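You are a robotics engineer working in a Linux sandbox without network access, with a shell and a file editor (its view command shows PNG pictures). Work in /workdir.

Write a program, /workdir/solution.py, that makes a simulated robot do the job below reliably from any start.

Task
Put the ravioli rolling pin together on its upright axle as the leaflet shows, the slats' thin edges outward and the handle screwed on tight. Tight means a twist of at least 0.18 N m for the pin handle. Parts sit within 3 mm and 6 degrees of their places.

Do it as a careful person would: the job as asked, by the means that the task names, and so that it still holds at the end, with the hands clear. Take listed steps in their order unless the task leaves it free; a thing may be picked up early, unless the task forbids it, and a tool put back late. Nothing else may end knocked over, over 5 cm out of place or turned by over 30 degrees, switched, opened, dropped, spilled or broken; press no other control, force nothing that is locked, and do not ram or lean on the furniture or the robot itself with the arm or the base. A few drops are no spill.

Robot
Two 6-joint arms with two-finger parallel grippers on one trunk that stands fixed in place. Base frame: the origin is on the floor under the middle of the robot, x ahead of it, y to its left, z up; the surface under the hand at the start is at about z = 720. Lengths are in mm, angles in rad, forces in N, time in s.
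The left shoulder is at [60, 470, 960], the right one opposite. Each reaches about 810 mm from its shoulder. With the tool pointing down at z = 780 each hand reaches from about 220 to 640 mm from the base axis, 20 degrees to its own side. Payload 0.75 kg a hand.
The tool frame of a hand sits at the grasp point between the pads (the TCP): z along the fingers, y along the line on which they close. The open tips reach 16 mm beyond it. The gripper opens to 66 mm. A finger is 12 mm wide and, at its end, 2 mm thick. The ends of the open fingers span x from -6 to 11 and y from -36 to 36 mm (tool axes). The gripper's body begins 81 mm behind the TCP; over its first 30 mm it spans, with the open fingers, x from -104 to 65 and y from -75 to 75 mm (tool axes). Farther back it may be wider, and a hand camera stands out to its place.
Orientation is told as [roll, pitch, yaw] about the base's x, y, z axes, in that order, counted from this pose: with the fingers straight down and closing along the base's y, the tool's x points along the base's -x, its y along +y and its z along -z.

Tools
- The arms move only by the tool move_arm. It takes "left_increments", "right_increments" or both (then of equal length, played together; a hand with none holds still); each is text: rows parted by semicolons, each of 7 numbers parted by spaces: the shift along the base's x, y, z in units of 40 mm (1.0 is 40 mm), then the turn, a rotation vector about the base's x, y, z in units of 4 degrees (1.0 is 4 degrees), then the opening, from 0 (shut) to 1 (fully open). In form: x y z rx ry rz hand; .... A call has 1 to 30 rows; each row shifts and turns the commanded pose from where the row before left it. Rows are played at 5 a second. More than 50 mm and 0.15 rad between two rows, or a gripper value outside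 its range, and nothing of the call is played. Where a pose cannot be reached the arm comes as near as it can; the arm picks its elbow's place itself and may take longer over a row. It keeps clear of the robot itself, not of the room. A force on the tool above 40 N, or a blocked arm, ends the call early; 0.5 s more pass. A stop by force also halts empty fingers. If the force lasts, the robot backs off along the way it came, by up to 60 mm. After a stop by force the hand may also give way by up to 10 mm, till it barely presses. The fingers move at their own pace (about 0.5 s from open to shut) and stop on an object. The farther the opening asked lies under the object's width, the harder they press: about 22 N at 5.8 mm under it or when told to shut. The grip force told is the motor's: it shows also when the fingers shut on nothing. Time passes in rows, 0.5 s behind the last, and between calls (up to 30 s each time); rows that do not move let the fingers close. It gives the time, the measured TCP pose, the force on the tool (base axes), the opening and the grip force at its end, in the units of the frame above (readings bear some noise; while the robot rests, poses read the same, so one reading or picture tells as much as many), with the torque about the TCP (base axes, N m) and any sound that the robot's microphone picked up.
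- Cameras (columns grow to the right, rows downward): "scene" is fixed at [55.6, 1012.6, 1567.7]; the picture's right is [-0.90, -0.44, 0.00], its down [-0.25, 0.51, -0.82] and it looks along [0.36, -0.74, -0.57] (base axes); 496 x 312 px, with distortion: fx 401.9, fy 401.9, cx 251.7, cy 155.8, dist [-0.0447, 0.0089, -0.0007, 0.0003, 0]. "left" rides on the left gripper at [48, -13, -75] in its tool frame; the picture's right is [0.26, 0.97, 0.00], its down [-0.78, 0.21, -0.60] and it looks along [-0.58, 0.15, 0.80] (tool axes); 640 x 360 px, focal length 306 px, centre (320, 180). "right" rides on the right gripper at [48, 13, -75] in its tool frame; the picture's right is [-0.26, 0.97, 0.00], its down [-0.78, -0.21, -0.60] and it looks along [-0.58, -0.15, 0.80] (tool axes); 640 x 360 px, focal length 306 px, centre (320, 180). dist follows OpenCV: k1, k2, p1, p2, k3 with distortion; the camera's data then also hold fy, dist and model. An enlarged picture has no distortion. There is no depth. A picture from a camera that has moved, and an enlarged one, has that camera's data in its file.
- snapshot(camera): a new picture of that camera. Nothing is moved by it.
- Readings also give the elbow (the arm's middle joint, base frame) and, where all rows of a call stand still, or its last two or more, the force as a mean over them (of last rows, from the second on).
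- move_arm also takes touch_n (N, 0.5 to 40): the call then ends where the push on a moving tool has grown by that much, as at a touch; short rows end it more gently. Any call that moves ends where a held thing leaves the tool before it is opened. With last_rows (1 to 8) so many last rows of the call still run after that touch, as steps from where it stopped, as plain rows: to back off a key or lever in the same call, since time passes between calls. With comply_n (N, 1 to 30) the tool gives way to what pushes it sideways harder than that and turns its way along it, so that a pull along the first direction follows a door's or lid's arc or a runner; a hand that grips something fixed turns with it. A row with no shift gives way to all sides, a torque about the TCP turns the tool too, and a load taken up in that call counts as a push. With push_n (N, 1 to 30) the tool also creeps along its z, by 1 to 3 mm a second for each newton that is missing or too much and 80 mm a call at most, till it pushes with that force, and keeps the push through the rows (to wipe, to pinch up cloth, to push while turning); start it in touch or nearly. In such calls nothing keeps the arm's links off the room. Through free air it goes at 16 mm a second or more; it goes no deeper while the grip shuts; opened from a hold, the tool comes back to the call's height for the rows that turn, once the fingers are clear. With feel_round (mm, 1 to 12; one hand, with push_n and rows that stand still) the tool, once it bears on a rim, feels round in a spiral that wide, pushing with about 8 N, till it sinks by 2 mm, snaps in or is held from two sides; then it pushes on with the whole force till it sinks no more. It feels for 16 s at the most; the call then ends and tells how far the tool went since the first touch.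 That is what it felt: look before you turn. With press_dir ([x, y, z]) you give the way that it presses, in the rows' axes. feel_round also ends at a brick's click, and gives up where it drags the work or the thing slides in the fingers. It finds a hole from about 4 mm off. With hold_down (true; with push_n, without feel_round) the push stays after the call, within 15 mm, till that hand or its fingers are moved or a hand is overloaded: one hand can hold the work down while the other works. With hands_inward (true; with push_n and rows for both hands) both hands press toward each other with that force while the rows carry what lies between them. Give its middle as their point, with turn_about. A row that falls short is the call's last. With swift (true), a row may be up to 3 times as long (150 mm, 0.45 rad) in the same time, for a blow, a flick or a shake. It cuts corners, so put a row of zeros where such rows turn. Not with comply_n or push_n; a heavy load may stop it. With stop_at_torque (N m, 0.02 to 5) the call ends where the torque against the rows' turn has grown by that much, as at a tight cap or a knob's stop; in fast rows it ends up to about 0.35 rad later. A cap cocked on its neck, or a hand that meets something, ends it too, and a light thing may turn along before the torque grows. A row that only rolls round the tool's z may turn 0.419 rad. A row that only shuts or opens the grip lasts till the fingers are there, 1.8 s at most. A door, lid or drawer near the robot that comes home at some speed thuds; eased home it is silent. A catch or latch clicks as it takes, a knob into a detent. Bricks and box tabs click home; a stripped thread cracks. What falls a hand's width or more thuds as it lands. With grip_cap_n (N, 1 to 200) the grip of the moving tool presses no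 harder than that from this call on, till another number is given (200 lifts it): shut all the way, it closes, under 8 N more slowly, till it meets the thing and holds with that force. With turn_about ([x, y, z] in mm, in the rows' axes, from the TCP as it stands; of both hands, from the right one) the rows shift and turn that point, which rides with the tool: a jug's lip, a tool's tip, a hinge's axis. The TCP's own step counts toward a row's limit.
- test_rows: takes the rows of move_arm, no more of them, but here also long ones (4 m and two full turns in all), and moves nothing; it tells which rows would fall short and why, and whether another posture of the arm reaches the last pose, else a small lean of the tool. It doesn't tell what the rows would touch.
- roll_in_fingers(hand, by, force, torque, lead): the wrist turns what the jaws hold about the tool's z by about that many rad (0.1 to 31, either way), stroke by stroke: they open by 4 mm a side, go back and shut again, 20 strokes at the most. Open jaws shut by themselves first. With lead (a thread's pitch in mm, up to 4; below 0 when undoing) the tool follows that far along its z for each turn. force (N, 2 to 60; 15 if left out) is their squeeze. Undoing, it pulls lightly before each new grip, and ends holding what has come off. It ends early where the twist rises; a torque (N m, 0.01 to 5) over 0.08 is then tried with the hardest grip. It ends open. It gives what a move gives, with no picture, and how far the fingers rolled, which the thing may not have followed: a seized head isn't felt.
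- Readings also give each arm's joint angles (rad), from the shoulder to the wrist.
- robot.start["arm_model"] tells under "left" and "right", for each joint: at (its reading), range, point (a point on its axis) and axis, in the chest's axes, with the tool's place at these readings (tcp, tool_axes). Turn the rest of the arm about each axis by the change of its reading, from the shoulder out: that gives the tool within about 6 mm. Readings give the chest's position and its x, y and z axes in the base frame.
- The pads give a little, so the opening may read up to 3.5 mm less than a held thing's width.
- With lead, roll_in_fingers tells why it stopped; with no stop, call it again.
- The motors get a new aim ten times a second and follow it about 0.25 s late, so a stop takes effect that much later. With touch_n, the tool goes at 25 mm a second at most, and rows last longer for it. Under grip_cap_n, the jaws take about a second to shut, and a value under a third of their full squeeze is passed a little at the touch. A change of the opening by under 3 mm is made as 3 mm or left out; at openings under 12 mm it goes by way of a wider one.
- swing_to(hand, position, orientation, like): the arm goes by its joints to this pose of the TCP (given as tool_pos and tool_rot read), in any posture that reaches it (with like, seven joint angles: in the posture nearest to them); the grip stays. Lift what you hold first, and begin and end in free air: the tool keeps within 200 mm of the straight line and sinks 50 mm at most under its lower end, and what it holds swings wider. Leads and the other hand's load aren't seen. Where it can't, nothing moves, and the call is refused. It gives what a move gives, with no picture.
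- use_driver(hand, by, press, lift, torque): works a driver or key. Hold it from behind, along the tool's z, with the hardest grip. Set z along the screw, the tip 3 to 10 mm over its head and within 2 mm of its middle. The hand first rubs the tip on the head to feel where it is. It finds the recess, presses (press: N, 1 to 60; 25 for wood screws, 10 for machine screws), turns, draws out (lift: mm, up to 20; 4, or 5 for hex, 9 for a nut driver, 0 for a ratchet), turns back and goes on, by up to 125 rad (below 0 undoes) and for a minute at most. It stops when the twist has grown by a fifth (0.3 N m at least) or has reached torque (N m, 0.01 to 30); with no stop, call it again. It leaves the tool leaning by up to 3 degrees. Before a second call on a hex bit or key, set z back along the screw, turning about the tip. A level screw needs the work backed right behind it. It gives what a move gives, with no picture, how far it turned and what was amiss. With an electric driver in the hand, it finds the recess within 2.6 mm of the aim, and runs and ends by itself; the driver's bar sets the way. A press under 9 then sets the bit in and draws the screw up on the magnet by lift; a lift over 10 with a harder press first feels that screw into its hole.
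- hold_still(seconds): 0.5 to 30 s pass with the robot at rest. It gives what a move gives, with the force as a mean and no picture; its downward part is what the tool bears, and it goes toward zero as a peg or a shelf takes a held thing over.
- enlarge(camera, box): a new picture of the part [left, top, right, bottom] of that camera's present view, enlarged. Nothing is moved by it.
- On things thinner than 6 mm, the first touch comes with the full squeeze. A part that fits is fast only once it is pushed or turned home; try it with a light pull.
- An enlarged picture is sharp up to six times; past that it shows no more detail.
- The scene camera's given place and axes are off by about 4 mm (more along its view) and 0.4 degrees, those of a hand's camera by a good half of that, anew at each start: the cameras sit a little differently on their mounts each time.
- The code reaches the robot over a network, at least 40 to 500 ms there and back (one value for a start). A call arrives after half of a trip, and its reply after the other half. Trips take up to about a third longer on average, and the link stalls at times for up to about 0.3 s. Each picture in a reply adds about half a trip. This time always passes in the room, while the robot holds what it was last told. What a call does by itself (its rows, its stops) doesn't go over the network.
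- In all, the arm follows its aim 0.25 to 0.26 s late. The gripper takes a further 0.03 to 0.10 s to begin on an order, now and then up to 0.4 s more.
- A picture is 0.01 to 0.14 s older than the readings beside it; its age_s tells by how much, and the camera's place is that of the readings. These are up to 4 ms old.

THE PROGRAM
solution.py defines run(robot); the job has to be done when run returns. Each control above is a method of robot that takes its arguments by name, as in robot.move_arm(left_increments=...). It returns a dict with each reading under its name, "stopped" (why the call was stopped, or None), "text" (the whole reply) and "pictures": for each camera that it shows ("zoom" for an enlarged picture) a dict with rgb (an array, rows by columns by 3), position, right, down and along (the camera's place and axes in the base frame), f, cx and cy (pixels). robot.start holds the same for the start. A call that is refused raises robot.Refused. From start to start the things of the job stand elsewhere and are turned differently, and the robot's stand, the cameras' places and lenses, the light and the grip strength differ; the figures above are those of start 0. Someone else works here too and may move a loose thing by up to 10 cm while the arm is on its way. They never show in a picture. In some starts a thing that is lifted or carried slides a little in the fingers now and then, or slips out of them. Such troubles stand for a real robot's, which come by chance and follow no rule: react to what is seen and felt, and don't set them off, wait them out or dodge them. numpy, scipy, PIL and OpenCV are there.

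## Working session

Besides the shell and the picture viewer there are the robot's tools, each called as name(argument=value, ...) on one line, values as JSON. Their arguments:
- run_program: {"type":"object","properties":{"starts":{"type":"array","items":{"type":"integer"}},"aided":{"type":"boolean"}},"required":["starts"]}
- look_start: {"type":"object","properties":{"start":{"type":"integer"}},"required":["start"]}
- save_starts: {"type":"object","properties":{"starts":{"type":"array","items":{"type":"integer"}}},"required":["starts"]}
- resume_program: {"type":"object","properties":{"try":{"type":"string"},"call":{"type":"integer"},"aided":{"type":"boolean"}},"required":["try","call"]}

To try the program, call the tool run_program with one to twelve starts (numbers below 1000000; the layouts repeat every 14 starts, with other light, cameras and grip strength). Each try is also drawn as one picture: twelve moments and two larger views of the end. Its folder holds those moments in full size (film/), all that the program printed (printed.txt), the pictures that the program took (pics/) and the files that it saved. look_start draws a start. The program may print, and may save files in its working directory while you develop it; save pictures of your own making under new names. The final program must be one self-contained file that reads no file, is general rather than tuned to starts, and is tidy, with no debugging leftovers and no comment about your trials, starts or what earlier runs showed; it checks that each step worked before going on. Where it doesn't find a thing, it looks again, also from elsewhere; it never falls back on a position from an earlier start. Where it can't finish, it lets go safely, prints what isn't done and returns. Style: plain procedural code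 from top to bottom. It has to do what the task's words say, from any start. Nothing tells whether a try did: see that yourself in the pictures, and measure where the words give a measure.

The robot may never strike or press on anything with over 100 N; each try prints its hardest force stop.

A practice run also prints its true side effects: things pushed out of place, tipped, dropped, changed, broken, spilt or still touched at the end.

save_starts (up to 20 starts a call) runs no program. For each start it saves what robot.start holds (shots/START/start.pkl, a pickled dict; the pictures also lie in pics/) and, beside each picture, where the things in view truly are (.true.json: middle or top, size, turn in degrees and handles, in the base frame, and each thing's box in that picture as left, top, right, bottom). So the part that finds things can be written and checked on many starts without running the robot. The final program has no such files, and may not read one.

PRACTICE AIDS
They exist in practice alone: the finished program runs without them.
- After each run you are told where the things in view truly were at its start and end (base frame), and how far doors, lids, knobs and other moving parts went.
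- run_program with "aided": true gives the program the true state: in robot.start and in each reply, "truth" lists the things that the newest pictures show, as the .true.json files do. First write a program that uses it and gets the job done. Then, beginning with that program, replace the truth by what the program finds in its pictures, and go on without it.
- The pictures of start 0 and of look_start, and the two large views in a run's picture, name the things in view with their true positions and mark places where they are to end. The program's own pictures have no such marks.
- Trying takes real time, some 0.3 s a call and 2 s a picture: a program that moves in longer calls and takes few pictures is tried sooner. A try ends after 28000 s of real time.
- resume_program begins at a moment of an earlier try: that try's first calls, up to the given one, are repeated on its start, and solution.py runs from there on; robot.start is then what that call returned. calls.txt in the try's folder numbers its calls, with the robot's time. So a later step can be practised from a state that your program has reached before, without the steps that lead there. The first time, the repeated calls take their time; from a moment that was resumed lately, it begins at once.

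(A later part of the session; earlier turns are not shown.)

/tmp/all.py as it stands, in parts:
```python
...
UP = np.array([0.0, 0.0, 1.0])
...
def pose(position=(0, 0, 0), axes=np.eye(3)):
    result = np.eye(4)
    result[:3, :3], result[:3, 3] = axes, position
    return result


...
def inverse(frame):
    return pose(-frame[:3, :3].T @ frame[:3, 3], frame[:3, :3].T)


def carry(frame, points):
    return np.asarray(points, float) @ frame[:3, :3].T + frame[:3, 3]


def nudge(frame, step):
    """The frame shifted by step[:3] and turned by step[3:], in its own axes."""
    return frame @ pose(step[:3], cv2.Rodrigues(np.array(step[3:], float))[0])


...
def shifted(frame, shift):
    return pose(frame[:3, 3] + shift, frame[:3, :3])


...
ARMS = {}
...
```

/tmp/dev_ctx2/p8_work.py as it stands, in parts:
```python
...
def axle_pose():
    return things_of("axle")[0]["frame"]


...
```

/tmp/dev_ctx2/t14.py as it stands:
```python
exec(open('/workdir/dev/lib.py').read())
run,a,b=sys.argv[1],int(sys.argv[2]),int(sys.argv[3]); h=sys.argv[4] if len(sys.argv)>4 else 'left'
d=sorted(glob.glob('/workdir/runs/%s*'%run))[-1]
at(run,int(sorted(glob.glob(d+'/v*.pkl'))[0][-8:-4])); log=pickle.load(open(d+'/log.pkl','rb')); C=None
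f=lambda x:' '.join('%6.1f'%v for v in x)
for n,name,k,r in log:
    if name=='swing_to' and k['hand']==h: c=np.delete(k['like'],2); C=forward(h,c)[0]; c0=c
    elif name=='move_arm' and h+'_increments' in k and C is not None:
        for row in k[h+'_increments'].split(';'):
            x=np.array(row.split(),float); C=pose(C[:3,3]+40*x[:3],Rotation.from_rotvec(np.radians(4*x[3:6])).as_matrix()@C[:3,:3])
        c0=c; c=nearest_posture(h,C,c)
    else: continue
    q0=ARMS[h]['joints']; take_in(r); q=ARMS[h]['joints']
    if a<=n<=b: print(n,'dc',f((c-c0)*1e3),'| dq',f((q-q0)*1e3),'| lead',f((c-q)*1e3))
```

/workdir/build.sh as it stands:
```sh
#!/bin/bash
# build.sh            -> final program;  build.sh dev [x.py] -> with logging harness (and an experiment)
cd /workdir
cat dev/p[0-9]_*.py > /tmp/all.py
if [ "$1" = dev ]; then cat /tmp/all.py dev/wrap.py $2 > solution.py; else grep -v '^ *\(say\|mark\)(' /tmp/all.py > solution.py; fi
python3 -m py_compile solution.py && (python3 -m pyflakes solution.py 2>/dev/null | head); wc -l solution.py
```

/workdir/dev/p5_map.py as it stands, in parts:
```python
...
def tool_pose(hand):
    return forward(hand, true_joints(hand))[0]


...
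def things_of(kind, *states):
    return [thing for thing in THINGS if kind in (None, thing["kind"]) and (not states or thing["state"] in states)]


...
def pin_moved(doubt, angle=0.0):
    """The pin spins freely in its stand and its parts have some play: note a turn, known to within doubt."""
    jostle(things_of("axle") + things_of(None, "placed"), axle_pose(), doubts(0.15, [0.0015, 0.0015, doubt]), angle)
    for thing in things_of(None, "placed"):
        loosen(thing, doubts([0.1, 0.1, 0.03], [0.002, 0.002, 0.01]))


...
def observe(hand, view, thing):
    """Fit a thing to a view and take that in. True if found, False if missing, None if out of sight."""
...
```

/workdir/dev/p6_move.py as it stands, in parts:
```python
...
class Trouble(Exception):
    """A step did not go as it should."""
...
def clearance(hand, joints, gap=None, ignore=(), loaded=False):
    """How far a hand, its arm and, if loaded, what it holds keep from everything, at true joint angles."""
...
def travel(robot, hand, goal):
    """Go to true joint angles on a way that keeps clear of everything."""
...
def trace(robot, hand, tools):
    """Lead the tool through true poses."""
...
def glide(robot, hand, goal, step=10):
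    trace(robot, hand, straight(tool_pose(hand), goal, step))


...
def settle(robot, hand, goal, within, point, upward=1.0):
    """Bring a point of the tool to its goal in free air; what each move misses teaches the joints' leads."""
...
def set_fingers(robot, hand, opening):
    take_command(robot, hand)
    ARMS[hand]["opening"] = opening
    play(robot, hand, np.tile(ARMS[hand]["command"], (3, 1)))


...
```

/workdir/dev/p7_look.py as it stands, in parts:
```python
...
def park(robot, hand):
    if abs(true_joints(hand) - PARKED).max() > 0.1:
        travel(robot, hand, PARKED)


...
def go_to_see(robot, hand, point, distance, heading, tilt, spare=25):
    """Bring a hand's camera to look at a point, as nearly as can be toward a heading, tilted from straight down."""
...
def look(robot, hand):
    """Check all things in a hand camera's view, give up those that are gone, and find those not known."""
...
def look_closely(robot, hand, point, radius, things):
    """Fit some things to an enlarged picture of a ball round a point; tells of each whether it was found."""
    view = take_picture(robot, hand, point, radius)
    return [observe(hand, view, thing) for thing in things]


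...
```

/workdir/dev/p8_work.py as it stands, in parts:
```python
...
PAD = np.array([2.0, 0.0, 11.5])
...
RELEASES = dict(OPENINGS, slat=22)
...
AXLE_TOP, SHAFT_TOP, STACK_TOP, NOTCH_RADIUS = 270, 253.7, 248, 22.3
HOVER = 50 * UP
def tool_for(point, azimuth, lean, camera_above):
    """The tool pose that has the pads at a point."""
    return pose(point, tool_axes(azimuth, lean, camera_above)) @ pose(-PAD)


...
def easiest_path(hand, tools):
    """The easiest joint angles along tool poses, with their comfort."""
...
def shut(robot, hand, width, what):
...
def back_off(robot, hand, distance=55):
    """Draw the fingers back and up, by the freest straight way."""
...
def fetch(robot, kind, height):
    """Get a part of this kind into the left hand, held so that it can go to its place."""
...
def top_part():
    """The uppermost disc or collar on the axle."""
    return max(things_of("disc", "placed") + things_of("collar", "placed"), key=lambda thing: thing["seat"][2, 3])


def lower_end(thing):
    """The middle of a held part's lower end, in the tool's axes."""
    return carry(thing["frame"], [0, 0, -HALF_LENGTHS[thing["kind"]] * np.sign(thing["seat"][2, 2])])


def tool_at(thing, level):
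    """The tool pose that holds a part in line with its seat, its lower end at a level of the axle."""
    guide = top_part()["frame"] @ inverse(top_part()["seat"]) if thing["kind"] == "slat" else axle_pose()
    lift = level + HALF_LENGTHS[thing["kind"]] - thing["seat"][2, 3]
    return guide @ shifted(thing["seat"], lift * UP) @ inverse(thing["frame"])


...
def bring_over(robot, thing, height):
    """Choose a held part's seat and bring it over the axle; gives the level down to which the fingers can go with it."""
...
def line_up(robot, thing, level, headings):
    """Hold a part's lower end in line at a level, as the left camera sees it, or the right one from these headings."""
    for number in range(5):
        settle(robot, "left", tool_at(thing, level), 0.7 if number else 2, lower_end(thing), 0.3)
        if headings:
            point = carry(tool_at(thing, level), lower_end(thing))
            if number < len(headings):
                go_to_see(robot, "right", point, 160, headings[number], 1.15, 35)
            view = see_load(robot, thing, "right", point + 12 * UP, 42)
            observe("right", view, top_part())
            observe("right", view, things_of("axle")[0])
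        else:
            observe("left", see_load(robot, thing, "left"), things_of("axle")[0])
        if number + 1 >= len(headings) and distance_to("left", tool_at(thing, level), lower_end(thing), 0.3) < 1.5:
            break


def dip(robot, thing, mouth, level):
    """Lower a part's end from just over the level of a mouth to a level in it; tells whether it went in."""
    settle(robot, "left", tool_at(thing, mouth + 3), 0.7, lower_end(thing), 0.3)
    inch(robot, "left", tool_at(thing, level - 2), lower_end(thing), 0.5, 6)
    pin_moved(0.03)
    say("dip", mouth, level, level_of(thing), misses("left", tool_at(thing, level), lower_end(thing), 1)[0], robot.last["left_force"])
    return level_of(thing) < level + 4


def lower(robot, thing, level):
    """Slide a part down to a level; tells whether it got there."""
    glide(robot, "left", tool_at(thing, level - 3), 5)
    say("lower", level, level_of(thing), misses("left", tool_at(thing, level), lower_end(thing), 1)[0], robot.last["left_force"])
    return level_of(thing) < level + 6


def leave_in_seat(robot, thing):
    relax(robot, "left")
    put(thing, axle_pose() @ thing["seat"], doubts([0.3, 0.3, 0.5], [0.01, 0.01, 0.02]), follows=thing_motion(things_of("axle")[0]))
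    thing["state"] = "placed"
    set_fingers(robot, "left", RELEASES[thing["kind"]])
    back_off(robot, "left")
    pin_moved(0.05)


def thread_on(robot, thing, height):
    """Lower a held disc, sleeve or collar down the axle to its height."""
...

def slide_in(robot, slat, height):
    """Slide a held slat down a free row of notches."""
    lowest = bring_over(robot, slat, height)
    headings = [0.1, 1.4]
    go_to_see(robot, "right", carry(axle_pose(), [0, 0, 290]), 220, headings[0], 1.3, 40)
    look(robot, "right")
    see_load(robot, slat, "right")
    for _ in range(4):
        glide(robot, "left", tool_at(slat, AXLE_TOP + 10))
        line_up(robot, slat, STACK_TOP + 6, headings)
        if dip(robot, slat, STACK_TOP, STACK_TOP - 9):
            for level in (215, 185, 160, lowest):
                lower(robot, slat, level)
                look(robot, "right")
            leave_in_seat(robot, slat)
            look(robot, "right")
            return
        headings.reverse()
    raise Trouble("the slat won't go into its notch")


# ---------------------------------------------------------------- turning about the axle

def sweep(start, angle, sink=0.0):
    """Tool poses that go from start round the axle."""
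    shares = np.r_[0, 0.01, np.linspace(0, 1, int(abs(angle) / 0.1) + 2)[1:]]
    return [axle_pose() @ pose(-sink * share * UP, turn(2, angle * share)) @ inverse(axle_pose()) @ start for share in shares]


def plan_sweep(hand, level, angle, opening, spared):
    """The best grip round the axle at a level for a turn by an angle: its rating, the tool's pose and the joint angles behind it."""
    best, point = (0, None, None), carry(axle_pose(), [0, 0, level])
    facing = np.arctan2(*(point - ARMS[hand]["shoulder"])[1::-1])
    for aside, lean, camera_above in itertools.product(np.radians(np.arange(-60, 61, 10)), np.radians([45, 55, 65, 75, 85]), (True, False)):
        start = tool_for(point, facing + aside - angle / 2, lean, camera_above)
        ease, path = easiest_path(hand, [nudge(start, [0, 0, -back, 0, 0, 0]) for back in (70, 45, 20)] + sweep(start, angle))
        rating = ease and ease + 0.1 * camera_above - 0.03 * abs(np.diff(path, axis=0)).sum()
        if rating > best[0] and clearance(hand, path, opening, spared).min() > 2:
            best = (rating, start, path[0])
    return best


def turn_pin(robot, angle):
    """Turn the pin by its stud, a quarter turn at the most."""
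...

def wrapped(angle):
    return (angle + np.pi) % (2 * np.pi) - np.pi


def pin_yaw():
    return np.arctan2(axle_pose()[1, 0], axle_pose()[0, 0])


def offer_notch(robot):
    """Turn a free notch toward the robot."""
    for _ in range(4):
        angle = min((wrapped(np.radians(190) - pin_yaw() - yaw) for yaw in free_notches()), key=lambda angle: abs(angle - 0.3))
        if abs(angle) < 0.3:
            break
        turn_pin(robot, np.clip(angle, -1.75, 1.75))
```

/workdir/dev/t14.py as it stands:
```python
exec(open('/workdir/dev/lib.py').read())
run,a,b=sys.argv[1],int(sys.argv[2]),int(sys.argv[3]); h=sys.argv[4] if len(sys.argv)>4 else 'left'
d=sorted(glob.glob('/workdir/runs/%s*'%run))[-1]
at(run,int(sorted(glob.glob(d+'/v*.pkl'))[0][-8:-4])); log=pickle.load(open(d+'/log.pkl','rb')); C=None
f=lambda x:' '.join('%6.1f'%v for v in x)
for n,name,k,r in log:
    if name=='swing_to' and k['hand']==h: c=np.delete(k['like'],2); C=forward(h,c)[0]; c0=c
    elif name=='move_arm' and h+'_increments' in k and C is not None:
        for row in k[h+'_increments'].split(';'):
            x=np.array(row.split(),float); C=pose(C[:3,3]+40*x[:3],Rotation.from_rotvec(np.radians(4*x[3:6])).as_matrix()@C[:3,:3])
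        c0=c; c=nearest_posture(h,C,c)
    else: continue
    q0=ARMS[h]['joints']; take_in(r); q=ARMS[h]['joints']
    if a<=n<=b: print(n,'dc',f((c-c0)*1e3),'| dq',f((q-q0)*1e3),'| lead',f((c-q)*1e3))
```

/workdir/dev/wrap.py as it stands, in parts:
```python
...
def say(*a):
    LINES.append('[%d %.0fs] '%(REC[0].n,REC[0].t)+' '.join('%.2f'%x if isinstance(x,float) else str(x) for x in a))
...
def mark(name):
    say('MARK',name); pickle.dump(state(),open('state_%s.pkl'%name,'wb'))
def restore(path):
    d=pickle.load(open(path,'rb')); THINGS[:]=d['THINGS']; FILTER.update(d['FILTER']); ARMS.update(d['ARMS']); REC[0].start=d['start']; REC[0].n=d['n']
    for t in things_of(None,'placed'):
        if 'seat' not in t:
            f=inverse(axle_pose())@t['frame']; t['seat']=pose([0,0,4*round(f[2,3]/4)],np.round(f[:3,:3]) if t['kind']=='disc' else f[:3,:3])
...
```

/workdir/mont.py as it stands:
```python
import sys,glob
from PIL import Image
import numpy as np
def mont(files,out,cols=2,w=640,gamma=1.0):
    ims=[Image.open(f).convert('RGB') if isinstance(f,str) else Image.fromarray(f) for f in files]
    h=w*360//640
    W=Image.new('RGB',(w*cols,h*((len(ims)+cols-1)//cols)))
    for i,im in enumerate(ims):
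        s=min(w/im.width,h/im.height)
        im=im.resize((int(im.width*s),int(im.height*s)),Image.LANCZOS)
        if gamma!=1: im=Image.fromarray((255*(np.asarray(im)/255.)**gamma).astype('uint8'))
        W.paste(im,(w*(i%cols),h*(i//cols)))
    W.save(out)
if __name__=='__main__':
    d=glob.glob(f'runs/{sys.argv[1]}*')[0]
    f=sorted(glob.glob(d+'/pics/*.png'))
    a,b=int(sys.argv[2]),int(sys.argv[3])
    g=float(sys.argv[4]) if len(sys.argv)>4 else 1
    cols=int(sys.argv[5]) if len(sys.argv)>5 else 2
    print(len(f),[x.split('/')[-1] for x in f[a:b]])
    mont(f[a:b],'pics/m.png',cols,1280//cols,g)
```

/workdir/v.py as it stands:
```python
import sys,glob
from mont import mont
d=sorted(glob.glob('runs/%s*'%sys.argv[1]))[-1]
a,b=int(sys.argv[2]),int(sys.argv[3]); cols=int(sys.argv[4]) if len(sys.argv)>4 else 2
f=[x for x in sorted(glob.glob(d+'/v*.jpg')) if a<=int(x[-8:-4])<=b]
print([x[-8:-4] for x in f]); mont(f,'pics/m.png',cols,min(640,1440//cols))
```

```bash
cd /workdir && python3 v.py 016 646 700 3
```

```text
['0647', '0648', '0652', '0658', '0664', '0673', '0681', '0692', '0694', '0696', '0698']
```

View /workdir/pics/m.png

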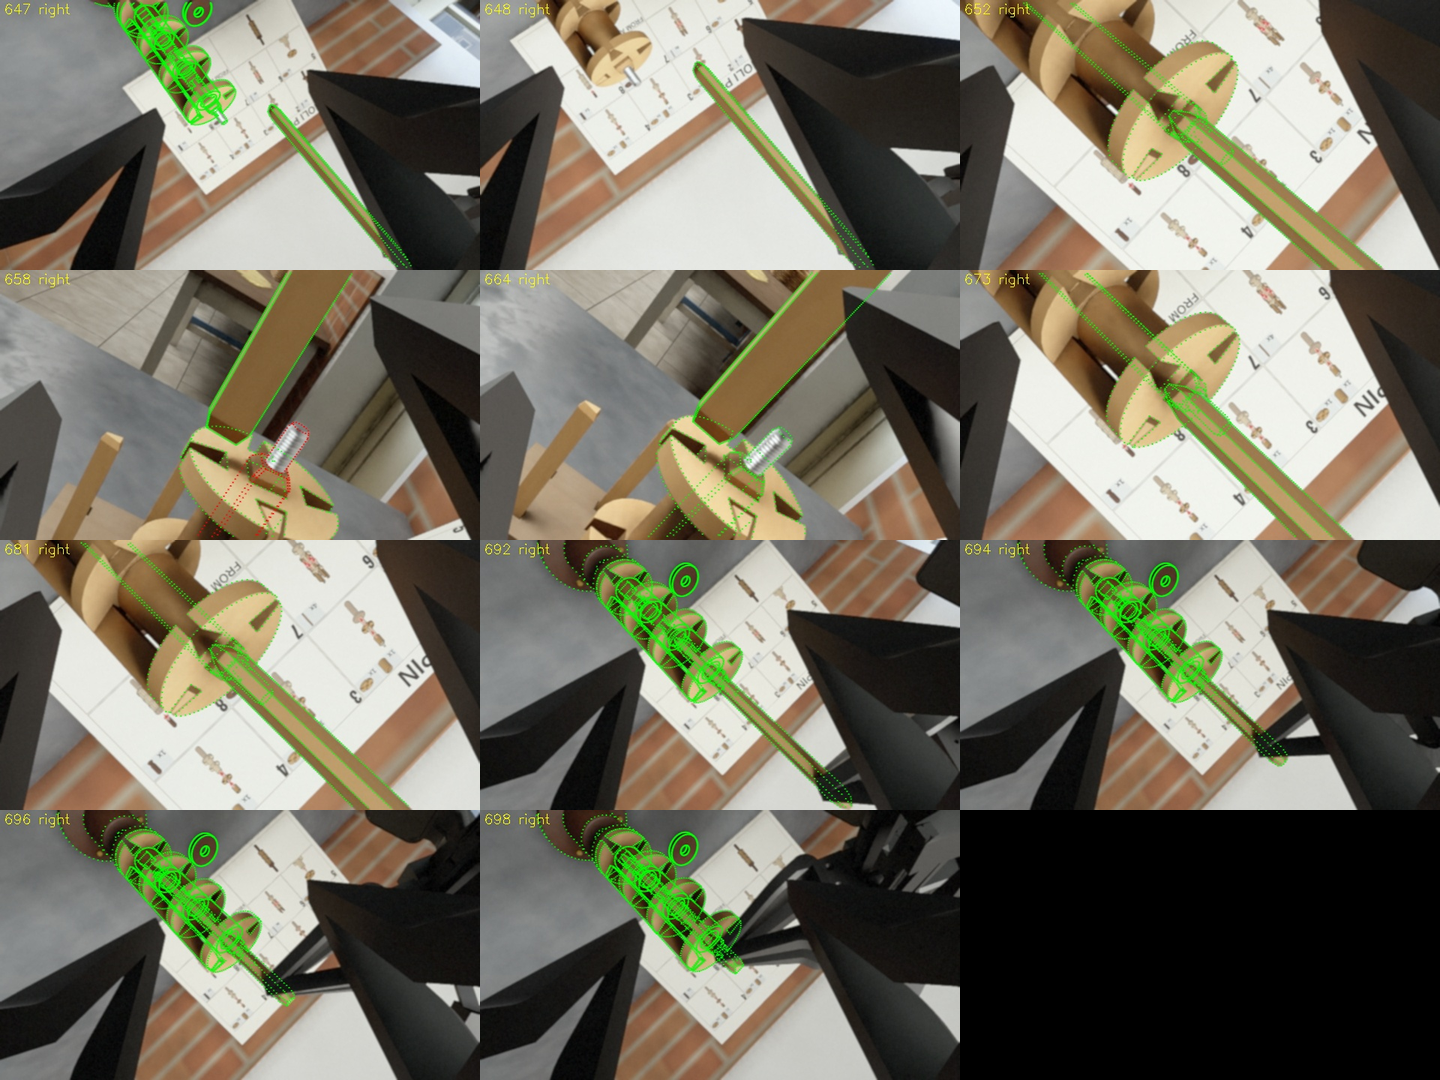

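```bash
cd /workdir && python3 dev/t14.py 016 553 582; python3 dev/t14.py 016 656 690
```

```text
553 dc   70.7  125.4 -182.0  -24.0  -10.5   85.2 | dq   67.4  126.9 -182.9  -22.6  -11.9   86.3 | lead    5.5  -12.6  -16.7    1.9   -3.0    4.0
554 dc    0.0  -39.1  121.7   43.1  -39.0 -103.6 | dq   -0.2  -11.4  106.1   38.7  -37.4  -95.2 | lead    5.7  -40.3   -1.2    6.3   -4.6   -4.4
557 dc   -8.9   13.8   -0.0   -0.0    0.0    0.0 | dq   -4.7   -1.7    4.4    3.1   -4.3  -11.7 | lead    1.5  -24.8   -5.6    3.3   -0.3    7.3
558 dc    0.5   -1.6   -0.0   -0.0    0.0    8.7 | dq   -0.4    0.2    3.0   -0.1   -2.4    7.1 | lead    2.4  -26.6   -8.6    3.4    2.0    8.9
559 dc    1.1    0.2   -0.0    0.0   -0.0    2.5 | dq    2.3   -0.5   -2.4    0.2   10.1    8.6 | lead    1.2  -25.9   -6.2    3.2   -8.1    2.9
560 dc   -0.0   -0.4   -0.0   -0.0   -6.4    0.0 | dq   -0.1   -0.1   -1.0   -6.9  -12.1    5.0 | lead    1.3  -26.2   -5.2   10.1   -2.4   -2.1
561 dc    1.5   -0.1   -0.0   -0.0    0.0    0.0 | dq    3.6   -0.4    6.7    0.1   -5.2   -1.9 | lead   -0.8  -25.8  -11.9   10.0    2.8   -0.2
562 dc    1.0   -4.3   -0.0   -0.0    0.0   -8.3 | dq   -0.1   -3.2   -1.8    3.4    5.4   -5.1 | lead    0.3  -27.0  -10.0    6.6   -2.5   -3.4
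563 dc   -2.5    0.5    0.0    0.0   -0.0   -0.0 | dq    0.1   -0.9    0.5    0.1   -2.8   -3.0 | lead   -2.3  -25.6  -10.6    6.5    0.3   -0.4
564 dc    1.5   -0.8    0.0   -8.2   -0.0   -0.0 | dq   -0.2   -0.4   -0.1   -5.9    0.7   -3.8 | lead   -0.6  -26.0  -10.5    4.2   -0.5    3.4
565 dc   -0.2   -0.4   -0.0   -0.0   -0.0    6.4 | dq    0.1   -0.1   -0.1    0.0    0.2   -0.1 | lead   -0.8  -26.2  -10.3    4.2   -0.6    9.9
566 dc    0.1   -0.1    0.0    0.0   -0.0    2.9 | dq   -0.1   -0.2   -0.1   -0.0    0.0   -0.1 | lead   -0.6  -26.1  -10.2    4.3   -0.7   12.9
571 dc    0.1    6.6    0.0    9.2   -0.0   -0.0 | dq    0.0    3.2   -0.1    4.3   -3.4   11.1 | lead   -0.6  -22.7  -10.2    9.1    2.8    1.8
572 dc   -0.0    2.1   -0.0   -0.0    0.0   -9.0 | dq    0.3    0.6    0.6    5.1    5.2  -12.8 | lead   -0.9  -21.2  -10.7    4.1   -2.5    5.6
573 dc   -2.2    2.4    0.0    0.0   -0.0   -0.0 | dq   -2.3   12.0   -2.7   -2.0   -4.9    3.7 | lead   -0.8  -30.8   -8.0    6.0    2.5    1.9
574 dc    0.2   -1.8   -0.0   -0.0   -0.0   18.8 | dq    0.0   -6.7   -4.9   -3.0   -1.9   18.8 | lead   -0.6  -25.9   -3.1    9.0    4.4    1.9
575 dc    0.1    2.3    0.0    0.0   -0.0    6.8 | dq    0.0    3.1    0.0   -0.1    1.7    9.1 | lead   -0.6  -26.6   -3.1    9.2    2.6   -0.4
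576 dc    0.1    0.2    0.0    0.0   -0.0   -9.6 | dq    0.0    0.1    0.1    0.2    5.2   -5.9 | lead   -0.5  -26.5   -3.2    9.0   -2.6   -4.1
577 dc    0.1    0.2    0.0    0.0   -0.0  -11.8 | dq   -0.2    0.0    0.0   -0.4   -3.2   -7.9 | lead   -0.3  -26.4   -3.2    9.4    0.6   -8.0
578 dc   -0.2   -0.7   -0.0   -0.0    0.0    0.0 | dq    0.2   -3.2    6.9    5.1   -3.9  -11.1 | lead   -0.6  -23.8  -10.1    4.2    4.5    3.1
579 dc    0.2   -4.5   12.4   -0.0   -0.0    0.0 | dq    0.3   -1.8    7.2   -2.0    0.3    0.1 | lead   -0.7  -26.6   -4.9    6.3    4.2    3.1
580 dc    0.3   -2.4   -0.0   -0.0   -0.0  -12.0 | dq   -0.1   -0.1   -0.1   -0.8    6.6  -13.9 | lead   -0.3  -28.9   -4.8    7.1   -2.4    5.0
581 dc    1.7   20.9   -0.0   -0.0    0.0  -10.1 | dq    0.4   19.5    2.3   -0.5   -2.6   -3.2 | lead    0.9  -27.5   -7.1    7.6    0.3   -1.9
582 dc    9.2  -46.8  150.0   61.7  -75.8 -128.7 | dq    4.5  -37.4  147.7   61.2  -75.6 -131.0 | lead    5.6  -36.9   -4.8    8.0    0.1    0.4
659 dc    0.2    9.2   -9.7    0.0   -0.0   17.7 | dq    0.6   10.3   -6.8   -1.6   -1.6   17.0 | lead    0.6  -24.3  -14.2    8.2   -5.3   -0.7
660 dc   -0.0   22.4   -0.0    0.0   -0.0    0.0 | dq    0.2   14.1   -6.8    9.0   -1.7    2.0 | lead    0.4  -16.0   -7.4   -0.8   -3.6   -2.7
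661 dc   -5.9  -27.6 -108.3  -45.8   60.9   82.6 | dq   -0.7   -7.4  -91.1  -49.1   58.0   73.2 | lead   -4.9  -36.2  -24.6    2.5   -0.7    6.7
662 dc   -0.0  -16.4  127.2   49.9  -66.3  -92.2 | dq   -0.2  -18.5  110.1   43.9  -66.7  -84.0 | lead   -4.7  -34.1   -7.5    8.5   -0.2   -1.6
665 dc    9.0   10.8   -0.0    0.0    0.0    0.0 | dq    5.3   -2.2    3.9   -2.1    1.6    1.7 | lead   -1.0  -21.1  -11.4   10.6   -1.8   -3.4
666 dc    0.9   -1.9    0.0   -0.0    0.0  -12.9 | dq    0.2    0.4   -1.6    3.3    5.1   -6.7 | lead   -0.3  -23.4   -9.8    7.3   -6.9   -9.6
667 dc    0.2    2.0   -0.0   -0.0   -0.0  -17.5 | dq   -0.1   -0.0    4.7   -0.4   -6.4  -22.5 | lead    0.0  -21.3  -14.5    7.8   -0.5   -4.5
668 dc   -0.1   -1.3   -0.0    0.0    0.0   13.6 | dq   -0.0    0.3   -1.5   -0.8    3.3    1.6 | lead   -0.1  -22.9  -13.0    8.6   -3.8    7.4
669 dc   -0.0    0.1    0.0    0.0    0.0    1.4 | dq   -0.1   -0.4   -0.5    1.0   -0.3    1.7 | lead   -0.0  -22.4  -12.5    7.6   -3.5    7.1
674 dc   -5.3    0.7   -0.0   -0.0    0.0   16.5 | dq   -5.4    2.0   -1.0   -4.9    0.2   29.9 | lead    0.0  -23.6  -11.5   12.5   -3.6   -6.3
675 dc    2.1   -1.2   -0.0   -0.0    0.0  -11.8 | dq    0.0   -6.9    0.9    7.1   -3.3  -22.9 | lead    2.1  -17.9  -12.4    5.4   -0.3    4.8
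676 dc   -1.3    3.2   -0.0   -0.0    0.0   11.0 | dq    0.2   13.2   -1.4   -0.2    3.0   16.0 | lead    0.6  -27.9  -11.0    5.6   -3.3   -0.1
677 dc   -1.2   -2.1   -0.0   -0.0    0.0    0.0 | dq   -0.2   -6.4    0.6   -3.0   -4.7   -3.9 | lead   -0.4  -23.7  -11.5    8.6    1.4    3.8
678 dc    0.6   -0.5   -0.0    0.0    0.0    8.3 | dq    0.2   -0.5    0.6    0.2    4.9    8.9 | lead    0.1  -23.7  -12.1    8.4   -3.5    3.2
679 dc    0.1   -0.5    0.0    0.0   -0.0  -11.7 | dq   -0.0    0.0   -1.0   -0.1   -0.1    0.1 | lead    0.3  -24.2  -11.1    8.6   -3.3   -8.6
680 dc   -0.1   -0.0   -0.0    0.0   -0.0   -3.6 | dq    0.2   -0.3   -0.0   -3.8   -1.8    0.1 | lead    0.0  -24.0  -11.1   12.4   -1.6  -12.4
682 dc    0.2    4.5    0.0    0.0   -0.0   -0.0 | dq   -0.2    0.1   -0.2    5.1   -0.4   -9.2 | lead    0.4  -19.6  -10.9    7.3   -1.1   -3.2
683 dc   -0.2    3.0   -0.0    0.0    0.0    8.1 | dq    0.2    9.3   -3.6    1.8    5.3    7.1 | lead   -0.0  -25.8   -7.3    5.5   -6.4   -2.1
684 dc   -2.2    1.7    0.0    0.0   -0.0   -0.0 | dq   -3.4   -0.2   -0.3    0.1   -5.1   -1.9 | lead    1.2  -23.9   -7.0    5.4   -1.3   -0.2
685 dc   -0.6   -0.3    0.0    0.0   -0.0   14.3 | dq    0.2    0.0    0.0   -3.2   -0.7   12.7 | lead    0.4  -24.2   -7.0    8.6   -0.6    1.4
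686 dc    1.8   -0.1    0.0   -0.0   -0.0    0.0 | dq    1.2   -0.3    0.1    0.1    5.9    3.2 | lead    1.0  -24.0   -7.1    8.5   -6.5   -1.9
687 dc   -0.3   -0.4    0.0   -0.0   -0.0  -18.5 | dq   -0.2    0.1   -0.3    5.1   -3.5  -21.1 | lead    0.9  -24.4   -6.8    3.4   -3.0    0.7
688 dc   -0.2   -3.5   10.1   -0.0    0.0    0.0 | dq    0.3   -0.7    2.9   -0.3    0.3    0.3 | lead    0.3  -27.2    0.5    3.7   -3.3    0.5
689 dc    0.2    1.6   -0.0   -0.0   -0.0    6.9 | dq    0.2   -0.4    1.6    0.2    0.2   -0.2 | lead    0.4  -25.2   -1.1    3.4   -3.5    7.6
690 dc    0.1   20.7   -0.0   -0.0    0.0    0.0 | dq   -0.2   24.0    5.2   -0.4    2.0   11.0 | lead    0.8  -28.5   -6.3    3.8   -5.5   -3.4
```

```bash
cd /workdir && cat > dev/ed.py <<'E'
def sub(path, old, new):
    path='/workdir/dev/'+path; s=open(path).read(); assert s.count(old)==1,(path,old,s.count(old)); open(path,'w').write(s.replace(old,new))
def cut(path, a, b, new):
    path='/workdir/dev/'+path; s=open(path).read(); i=s.index(a); j=s.index(b,i) if b else len(s); open(path,'w').write(s[:i]+new+s[j:])
E
python3 - <<'E'
exec(open('/workdir/dev/ed.py').read())
p='p8_work.py'
sub(p,'0.7 if number else 2,','1.2 if number else 2.5,')
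sub(p,'lower_end(thing), 0.3) < 1.5:','lower_end(thing), 0.3) < 2:')
sub(p,'tool_at(thing, mouth + 3), 0.7,','tool_at(thing, mouth + 3), 0.9,')
sub(p,'''    set_fingers(robot, "left", RELEASES[thing["kind"]])
    back_off(robot, "left")
    pin_moved(0.05)
''','''    set_fingers(robot, "left", RELEASES[thing["kind"]])
    pin_moved(0.05)
''')
sub(p,'''            leave_in_seat(robot, thing)
            look(robot, "left")
''','''            leave_in_seat(robot, thing)
            back_off(robot, "left")
            look(robot, "left")
''')
cut(p,'def slide_in','# ---------------------------------------------------------------- turning','''def press_home(robot, slat):
    """Push a slat down with the shut fingers, till they meet the top disc."""
    edge = np.array([-4.0, 0.0, 10.0])
    top = carry(axle_pose(), [*slat["seat"][:2, 3], STACK_TOP])
    flush = pose(top, tool_pose("left")[:3, :3]) @ pose(-edge * [np.sign(tool_pose("left")[2, 0]), 1, 1])
    glide(robot, "left", shifted(tool_pose("left"), 30 * UP))
    set_fingers(robot, "left", 0)
    glide(robot, "left", shifted(flush, -3 * UP), 6)
    left = (tool_pose("left") - flush)[2, 3]
    say("pressed", left, robot.last["left_force"])
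    glide(robot, "left", shifted(tool_pose("left"), HOVER))
    pin_moved(0.05)
    return left < 4


def slide_in(robot, slat, height):
    """Slide a held slat down a free row of notches."""
    lowest = bring_over(robot, slat, height)
    headings = [0.1, 1.4]
    go_to_see(robot, "right", carry(axle_pose(), [0, 0, 290]), 200, headings[0], 1.2, 40)
    look(robot, "right")
    for _ in range(6):
        glide(robot, "left", tool_at(slat, AXLE_TOP + 10))
        line_up(robot, slat, STACK_TOP + 6, headings)
        if dip(robot, slat, STACK_TOP, STACK_TOP - 9) and lower(robot, slat, lowest):
            leave_in_seat(robot, slat)
            press_home(robot, slat)
            look(robot, "right")
            return
        headings.reverse()
    raise Trouble("the slat won't go into its notch")


''')
E
cat > dev/x5.py <<'E'
def dev_run(robot):
    restore('/workdir/runs/016_start0/state_slat1.pkl')
    for k in (2,3):
        offer_notch(robot)
        slat=fetch(robot,'slat',172); mark('got%d'%k)
        slide_in(robot,slat,172); mark('slat%d'%k)
    turn_pin(robot,wrapped(-np.pi/2-pin_yaw())); mark('home')
    thread_on(robot,fetch(robot,'collar',252),252); mark('collar')
    h=fetch(robot,'handle',296); mark('handle')
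    bring_over(robot,h,296)
    glide(robot,'left',tool_at(h,AXLE_TOP+10))
    line_up(robot,h,AXLE_TOP+4,[0.1,1.4]); mark('lined')
E
./build.sh dev dev/x5.py
```

```text
1749 solution.py
```

resume_program(try="016_start0", call=702)

```text
start 0: the program ran to its end; ended at 1613 s after 216 calls; force stops 0; side effects: none; picture: runs/017_start0/film.png
truly, at the start (base frame, mm): notched disc middle [579.0, -175.0, 724.0], turned 169.0 degrees; spacer sleeve middle [251.0, 324.0, 740.0], turned 158.0 degrees; notched disc middle [343.0, -105.0, 724.0], turned 101.0 degrees; spacer sleeve middle [562.0, 340.0, 740.0], turned -32.0 degrees; notched disc middle [329.0, -289.0, 724.0], turned -2.0 degrees; spacer sleeve middle [676.0, 270.0, 740.0], turned 97.0 degrees; notched disc middle [476.0, -106.0, 724.0], turned -47.0 degrees; long slat middle [477.0, 208.0, 804.0], turned -180.0 degrees; long slat middle [533.0, 208.0, 804.0], turned -180.0 degrees; long slat middle [477.0, 152.0, 804.0], turned -180.0 degrees; long slat middle [533.0, 152.0, 804.0], turned -180.0 degrees; end collar middle [670.0, 119.0, 724.0], turned 34.0 degrees; pin handle middle [351.0, 142.0, 734.0], turned 177.0 degrees; pin axle middle [535.0, 20.0, 859.0], turned -90.0 degrees; slat holder middle [505.0, 180.0, 747.0], turned -90.0 degrees
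truly, at the end (base frame, mm): notched disc middle [535.0, 20.0, 964.0], turned 50.0 degrees; spacer sleeve middle [535.0, 20.0, 892.0], turned -98.0 degrees; notched disc middle [535.0, 20.0, 820.0], turned 50.0 degrees; spacer sleeve middle [535.0, 20.0, 844.0], turned -85.0 degrees; notched disc middle [535.0, 20.0, 916.0], turned -130.0 degrees; spacer sleeve middle [535.0, 20.0, 940.0], turned -66.0 degrees; notched disc middle [535.0, 20.0, 868.0], turned -129.0 degrees; long slat middle [549.0, 37.0, 892.0], turned 51.0 degrees; long slat middle [521.0, 3.0, 892.0], turned -130.0 degrees; long slat middle [518.0, 34.0, 892.0], turned 141.0 degrees; long slat middle [552.0, 6.0, 892.0], turned -40.0 degrees; end collar middle [670.0, 119.0, 724.0], turned 34.0 degrees; pin handle middle [351.0, 142.0, 734.0], turned 177.0 degrees; pin axle middle [535.0, 20.0, 859.0], turned 140.0 degrees; slat holder middle [504.0, 180.0, 747.0], turned -90.0 degrees; leaflet middle [829.0, 121.0, 853.0], turned -90.0 degrees
[914 1605s] gap stud 6.50 22.90
[918 1612s] Traceback (most recent call last):
  File "solution.py", line 1734, in run
    try: (dev_run if 'dev_run' in globals() else _run)(robot)
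         ~~~~~~~~~~~~~~~~~~~~~~~~~~~~~~~~~~~~~~~~~~~~~^^^^^^^
  File "solution.py", line 1744, in dev_run
    turn_pin(robot,wrapped(-np.pi/2-pin_yaw())); mark('home')
    ~~~~~~~~^^^^^^^^^^^^^^^^^^^^^^^^^^^^^^^^^^^
  File "solution.py", line 1592, in turn_pin
    raise Trouble("the pin did not turn as it should")
<run_path>.Trouble: the pin did not turn as it should

[918 1612s] cpu 11.42
```

```bash
cd /workdir && grep -v "obs .* True" runs/017_start0/say.txt | cut -c1-200; tail -12 runs/017_start0/say.txt | cut -c1-150
```

```text
[702 0s] turn 1.62 4 0.92 [ 0.3  0.8  1.2  1.6  1.3 -2. ]
[711 1216s]   settle 69.36 -> 0.55 in 3
[713 1219s] gap stud 6.70 22.00
[717 1226s] turn 1.62 4 0.94 [ 0.4  0.7  0.9  0.9  1.3 -1.4]
[721 1232s]   obs l axle fixed False share 0.38 94 [-0.1 -0.   0.1] [-0.1 -0.1 -0.2]
[722 1236s]   settle 70.30 -> 1.28 in 1
[724 1240s] gap stud 6.50 21.60
[728 1247s] turn 1.62 4 0.94 [ 0.4  0.7  0.9  0.9  1.3 -1.4]
[731 1252s]   obs l axle fixed False share 0.41 96 [-0.1 -0.1  0.1] [-0.  -0.  -0.1]
[732 1256s]   settle 71.05 -> 1.12 in 1
[734 1259s] gap stud 6.50 22.40
[738 1266s] turn 1.62 4 1.04 [0.4 0.7 0.9 0.9 1.3 1.7]
[745 1279s]   settle 71.02 -> 1.16 in 1
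[747 1283s] gap stud 6.70 22.00
[753 1294s] direct slat 4.35 [531.7 212.  803.8]
[759 1307s]   settle 34.03 -> 1.26 in 1
[761 1310s]   settle 15.63 -> 0.77 in 1
[764 1314s]   settle 2.98 -> 0.78 in 2
[766 1317s] gap slat 12.60 22.00
[768 1326s] MARK got2
[768 1326s] seat 1.89 35.27 [0.5 0.6 0.6 0.9 1.2 2.1]
[775 1337s]   settle 7.68 -> 0.78 in 1
[778 1341s]   settle 1.17 -> 1.17 in 0
[790 1363s]   settle 2.23 -> 0.66 in 7
[791 1365s] dip 248 239 235.83 [ 0.3 -1.1  3.1 -0.5 -0.8  0.4] [-7.5, 4.9, -5.0]
[792 1371s] lower 131.27 127.92 [ 0.5  0.5  3.3  0.1 -0.2 -0. ] [2.2, -0.1, 3.9]
[797 1381s] pressed 2.27 [2.1, -0.5, 5.3]
[799 1383s] MARK slat2
[799 1383s] turn 1.72 2 0.88 [ 0.5  0.7  0.8  0.7  1.3 -1.1]
[807 1399s]   settle 66.33 -> 1.41 in 2
[809 1402s] gap stud 6.50 21.60
[813 1410s] turn 1.72 2 0.88 [ 0.5  0.7  0.8  0.7  1.3 -1.1]
[817 1416s]   obs l axle fixed False share 0.46 100 [-0.1  0.1  0.1] [0.  0.1 0. ]
[820 1424s]   settle 69.38 -> 0.79 in 3
[822 1427s] gap stud 6.70 22.60
[829 1442s] direct slat 4.35 [475.2 155.3 803.8]
[836 1457s]   settle 33.05 -> 1.14 in 1
[838 1460s]   settle 14.42 -> 0.66 in 1
[843 1468s]   settle 2.08 -> 0.78 in 4
[845 1471s] gap slat 12.60 22.00
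[847 1480s] MARK got3
[847 1480s] seat 1.90 35.27 [0.6 0.6 0.8 0.9 1.1 2.1]
[852 1486s]   obs r axle fixed False share 0.46 56 [-0.1 -0.2  0.1] [0.  0.1 0. ]
[854 1491s]   settle 7.84 -> 1.60 in 1
[862 1505s]   settle 2.50 -> 1.06 in 6
[866 1511s]   obs r axle fixed False share 0.46 92 [-0.2 -0.1  0.2] [-0.   0.1 -0. ]
[869 1517s]   settle 1.65 -> 0.69 in 3
[870 1520s] dip 248 239 246.31 [-0.5  1.6 -7.4  0.  -0.3  0.2] [-6.8, 3.3, -0.2]
[872 1524s]   settle 7.11 -> 0.92 in 1
[874 1526s]   settle 0.41 -> 0.41 in 0
[881 1538s]   settle 2.01 -> 0.60 in 2
[882 1540s] dip 248 239 236.76 [-0.9 -0.2  2.1 -0.3 -0.3  0.3] [2.9, -2.7, 0.9]
[883 1546s] lower 131.27 130.83 [-1.   1.5  0.3  0.1  0.1  0.1] [2.2, 0.1, 3.3]
[888 1557s] pressed 2.00 [2.3, -0.2, 4.5]
[890 1559s] MARK slat3
[890 1559s] turn -1.73 4 0.68 [0.4 0.5 1.5 1.6 1.  1.2]
[893 1565s]   obs l axle fixed False share 0.45 105 [0.2 0.2 0.1] [ 0.1  0.  -0.2]
[896 1572s]   settle 71.16 -> 1.33 in 3
[898 1576s] gap stud 6.50 21.70
[902 1583s] turn -1.73 4 0.92 [ 0.4  0.5  1.8  2.1  0.9 -2.4]
[912 1602s]   settle 69.67 -> 0.84 in 3
[914 1605s] gap stud 6.50 22.90
[918 1612s] Traceback (most recent call last):
  File "solution.py", line 1734, in run
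    try: (dev_run if 'dev_run' in globals() else _run)(robot)
         ~~~~~~~~~~~~~~~~~~~~~~~~~~~~~~~~~~~~~~~~~~~~~^^^^^^^
  File "solution.py", line 1744, in dev_run
    turn_pin(robot,wrapped(-np.pi/2-pin_yaw())); mark('home')
    ~~~~~~~~^^^^^^^^^^^^^^^^^^^^^^^^^^^^^^^^^^^
  File "solution.py", line 1592, in turn_pin
    raise Trouble("the pin did not turn as it should")
<run_path>.Trouble: the pin did not turn as it should

[918 1612s] cpu 11.42
[918 1612s] Traceback (most recent call last):
  File "solution.py", line 1734, in run
    try: (dev_run if 'dev_run' in globals() else _run)(robot)
         ~~~~~~~~~~~~~~~~~~~~~~~~~~~~~~~~~~~~~~~~~~~~~^^^^^^^
  File "solution.py", line 1744, in dev_run
    turn_pin(robot,wrapped(-np.pi/2-pin_yaw())); mark('home')
    ~~~~~~~~^^^^^^^^^^^^^^^^^^^^^^^^^^^^^^^^^^^
  File "solution.py", line 1592, in turn_pin
    raise Trouble("the pin did not turn as it should")
<run_path>.Trouble: the pin did not turn as it should

[918 1612s] cpu 11.42
```

```bash
cd /workdir && grep "obs" runs/017_start0/say.txt | tail -8 | cut -c1-150; python3 v.py 017 885 920 3
```

```text
[879 1533s]   obs r slat held True share 0.97 321 [-0.4  3.   0.2] [ 0.1 -0.3 -1.3]
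[879 1533s]   obs r disc placed True share 0.72 146 [-0.5  1.2 -1. ] [0.2 0.2 0.1]
[879 1533s]   obs r axle fixed True share 0.50 38 [-0.1  0.1  0.1] [0.  0.  0.1]
[893 1565s]   obs l disc placed True share 0.90 168 [-0.3  0.4  0.1] [-0.2  0.1  0. ]
[893 1565s]   obs l axle fixed False share 0.45 105 [0.2 0.2 0.1] [ 0.1  0.  -0.2]
[902 1583s]   obs l disc placed True share 0.93 156 [-0.4  0.3 -0.1] [-0.   0.1  1.2]
[909 1594s]   obs l disc placed True share 0.70 103 [-0.2 -0.3  0.9] [ 0.2  0.1 -0. ]
[909 1594s]   obs l axle fixed True share 0.81 57 [ 0.1  0.  -0. ] [ 0.   0.1 -0.5]
['0890', '0893', '0902', '0909', '0918']
```

View /workdir/pics/m.png

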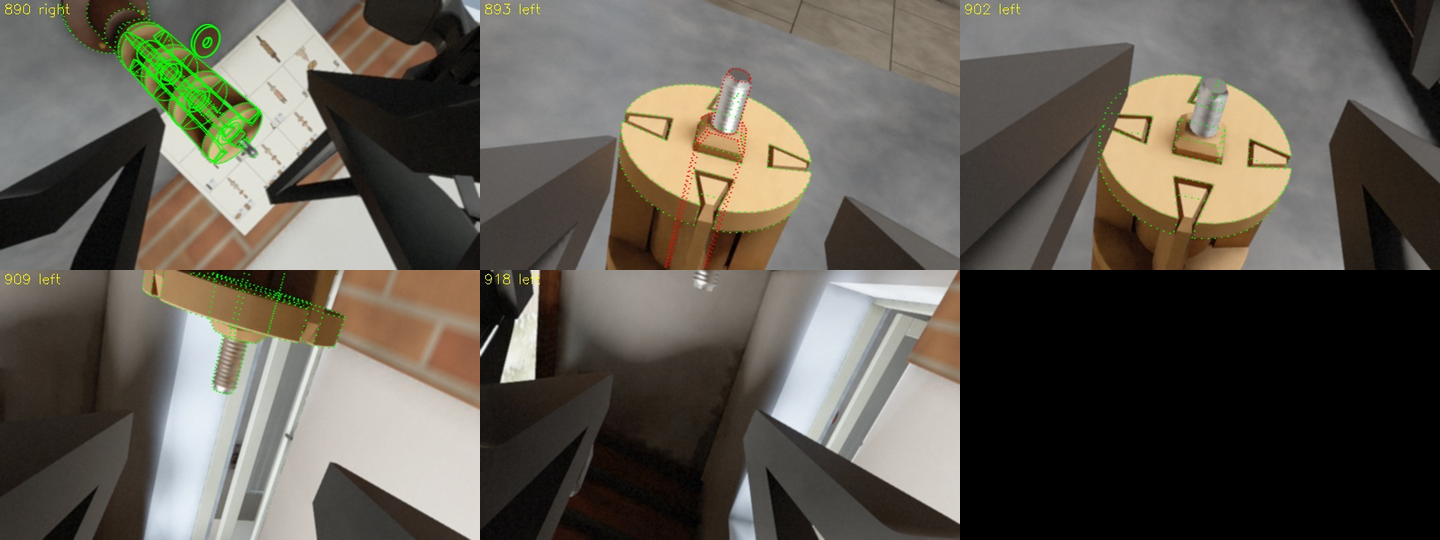

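```bash
cd /workdir && python3 - <<'E'
exec(open('/workdir/dev/ed.py').read())
p='p8_work.py'
cut(p,'def plan_sweep','def wrapped','''def plan_sweep(hand, level, angle, opening, cameras):
    """The best grip round the pin at a level for a turn by an angle: its rating, the tool's pose and the joint angles behind it."""
    best, point = (0, None, None), carry(axle_pose(), [0, 0, level])
    facing = np.arctan2(*(point - ARMS[hand]["shoulder"])[1::-1])
    pin = things_of("axle") + things_of(None, "placed", "held")
    for aside, lean, camera_above in itertools.product(np.radians(np.arange(-60, 61, 10)), np.radians([45, 55, 65, 75, 85]), cameras):
        start = tool_for(point, facing + aside - angle / 2, lean, camera_above)
        ease, path = easiest_path(hand, [nudge(start, [0, 0, -back, 0, 0, 0]) for back in (70, 45, 20)] + sweep(start, angle))
        rating = ease and ease - 0.03 * abs(np.diff(path, axis=0)).sum()
        if rating > best[0] and clearance(hand, path, opening, pin).min() > 10:
            best = (rating, start, path[0])
    if best[0] == 0:
        raise Trouble("the %s hand can't get at the pin" % hand)
    return best[1:]


def turn_pin(robot, angle):
    """Turn the pin by its stud, stroke by stroke."""
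    strokes = int(abs(angle) / 0.9) + 1
    park(robot, "right")
    start, behind = plan_sweep("left", 263, angle / strokes, 40, [True])
    travel(robot, "left", behind)
    set_fingers(robot, "left", 40)
    grip = inverse(axle_pose()) @ start
    look_closely(robot, "left", carry(axle_pose(), [0, 0, 250]), 40, [top_part()])
    start = axle_pose() @ grip
    for stroke in range(strokes):
        if stroke:
            trace(robot, "left", sweep(start, angle / strokes)[::-1])
        settle(robot, "left", start, 2, PAD)
        shut(robot, "left", 7.5, "stud")
        before = tool_pose("left")
        trace(robot, "left", sweep(start, angle / strokes))
        pin_moved(0.05, Rotation.from_matrix(tool_pose("left")[:3, :3] @ before[:3, :3].T).as_rotvec()[2])
        set_fingers(robot, "left", 40)
    glide(robot, "left", nudge(tool_pose("left"), [0, 0, -60, 0, 0, 0]))
    if not all(look_closely(robot, "left", carry(axle_pose(), [0, 0, 250]), 40, [top_part()])):
        raise Trouble("the pin did not turn as it should")


''')
sub(p,'''            observe("right", view, top_part())
            observe("right", view, things_of("axle")[0])
''','''            observe("right", view, top_part())
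''')
E
cat > dev/x5.py <<'E'
def dev_run(robot):
    restore('/workdir/runs/017_start0/state_slat3.pkl')
    turn_pin(robot,np.radians(73)); mark('home')
    thread_on(robot,fetch(robot,'collar',252),252); mark('collar')
    h=fetch(robot,'handle',296); mark('handle')
    bring_over(robot,h,296)
    glide(robot,'left',tool_at(h,AXLE_TOP+10))
    line_up(robot,h,AXLE_TOP+4,[0.1,1.4]); mark('lined')
E
./build.sh dev dev/x5.py
```

```text
1746 solution.py
```

resume_program(try="017_start0", call=890)

```text
start 0: the program ran to its end; ended at 1711 s after 87 calls; force stops 0; side effects: rv handle is still touched; picture: runs/018_start0/film.png
truly, at the start (base frame, mm): notched disc middle [579.0, -175.0, 724.0], turned 169.0 degrees; spacer sleeve middle [251.0, 324.0, 740.0], turned 158.0 degrees; notched disc middle [343.0, -105.0, 724.0], turned 101.0 degrees; spacer sleeve middle [562.0, 340.0, 740.0], turned -32.0 degrees; notched disc middle [329.0, -289.0, 724.0], turned -2.0 degrees; spacer sleeve middle [676.0, 270.0, 740.0], turned 97.0 degrees; notched disc middle [476.0, -106.0, 724.0], turned -47.0 degrees; long slat middle [477.0, 208.0, 804.0], turned -180.0 degrees; long slat middle [533.0, 208.0, 804.0], turned -180.0 degrees; long slat middle [477.0, 152.0, 804.0], turned -180.0 degrees; long slat middle [533.0, 152.0, 804.0], turned -180.0 degrees; end collar middle [670.0, 119.0, 724.0], turned 34.0 degrees; pin handle middle [351.0, 142.0, 734.0], turned 177.0 degrees; pin axle middle [535.0, 20.0, 859.0], turned -90.0 degrees; slat holder middle [505.0, 180.0, 747.0], turned -90.0 degrees
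truly, at the end (base frame, mm): notched disc middle [535.0, 20.0, 963.0], turned 171.0 degrees; spacer sleeve middle [535.0, 20.0, 892.0], turned 23.0 degrees; notched disc middle [535.0, 20.0, 820.0], turned 171.0 degrees; spacer sleeve middle [534.0, 20.0, 844.0], turned 36.0 degrees; notched disc middle [535.0, 20.0, 915.0], turned -9.0 degrees; spacer sleeve middle [535.0, 20.0, 939.0], turned 55.0 degrees; notched disc middle [535.0, 20.0, 868.0], turned -9.0 degrees; long slat middle [512.0, 23.0, 892.0], turned 172.0 degrees; long slat middle [556.0, 16.0, 892.0], turned -9.0 degrees; long slat middle [531.0, -2.0, 892.0], turned -99.0 degrees; long slat middle [538.0, 42.0, 892.0], turned 81.0 degrees; end collar middle [535.0, 19.0, 971.0], turned -11.0 degrees; pin handle middle [536.0, 19.0, 1035.0], turned 83.0 degrees; pin axle middle [535.0, 20.0, 859.0], turned -99.0 degrees; slat holder middle [504.0, 180.0, 747.0], turned -90.0 degrees; leaflet middle [829.0, 121.0, 853.0], turned -90.0 degrees
[977 1710s]   obs r collar placed True share 0.70 227 [-0.5 -0.1 -0.3] [1.  0.1 0.3]
[977 1710s] MARK lined
[977 1710s] cpu 3.68
```

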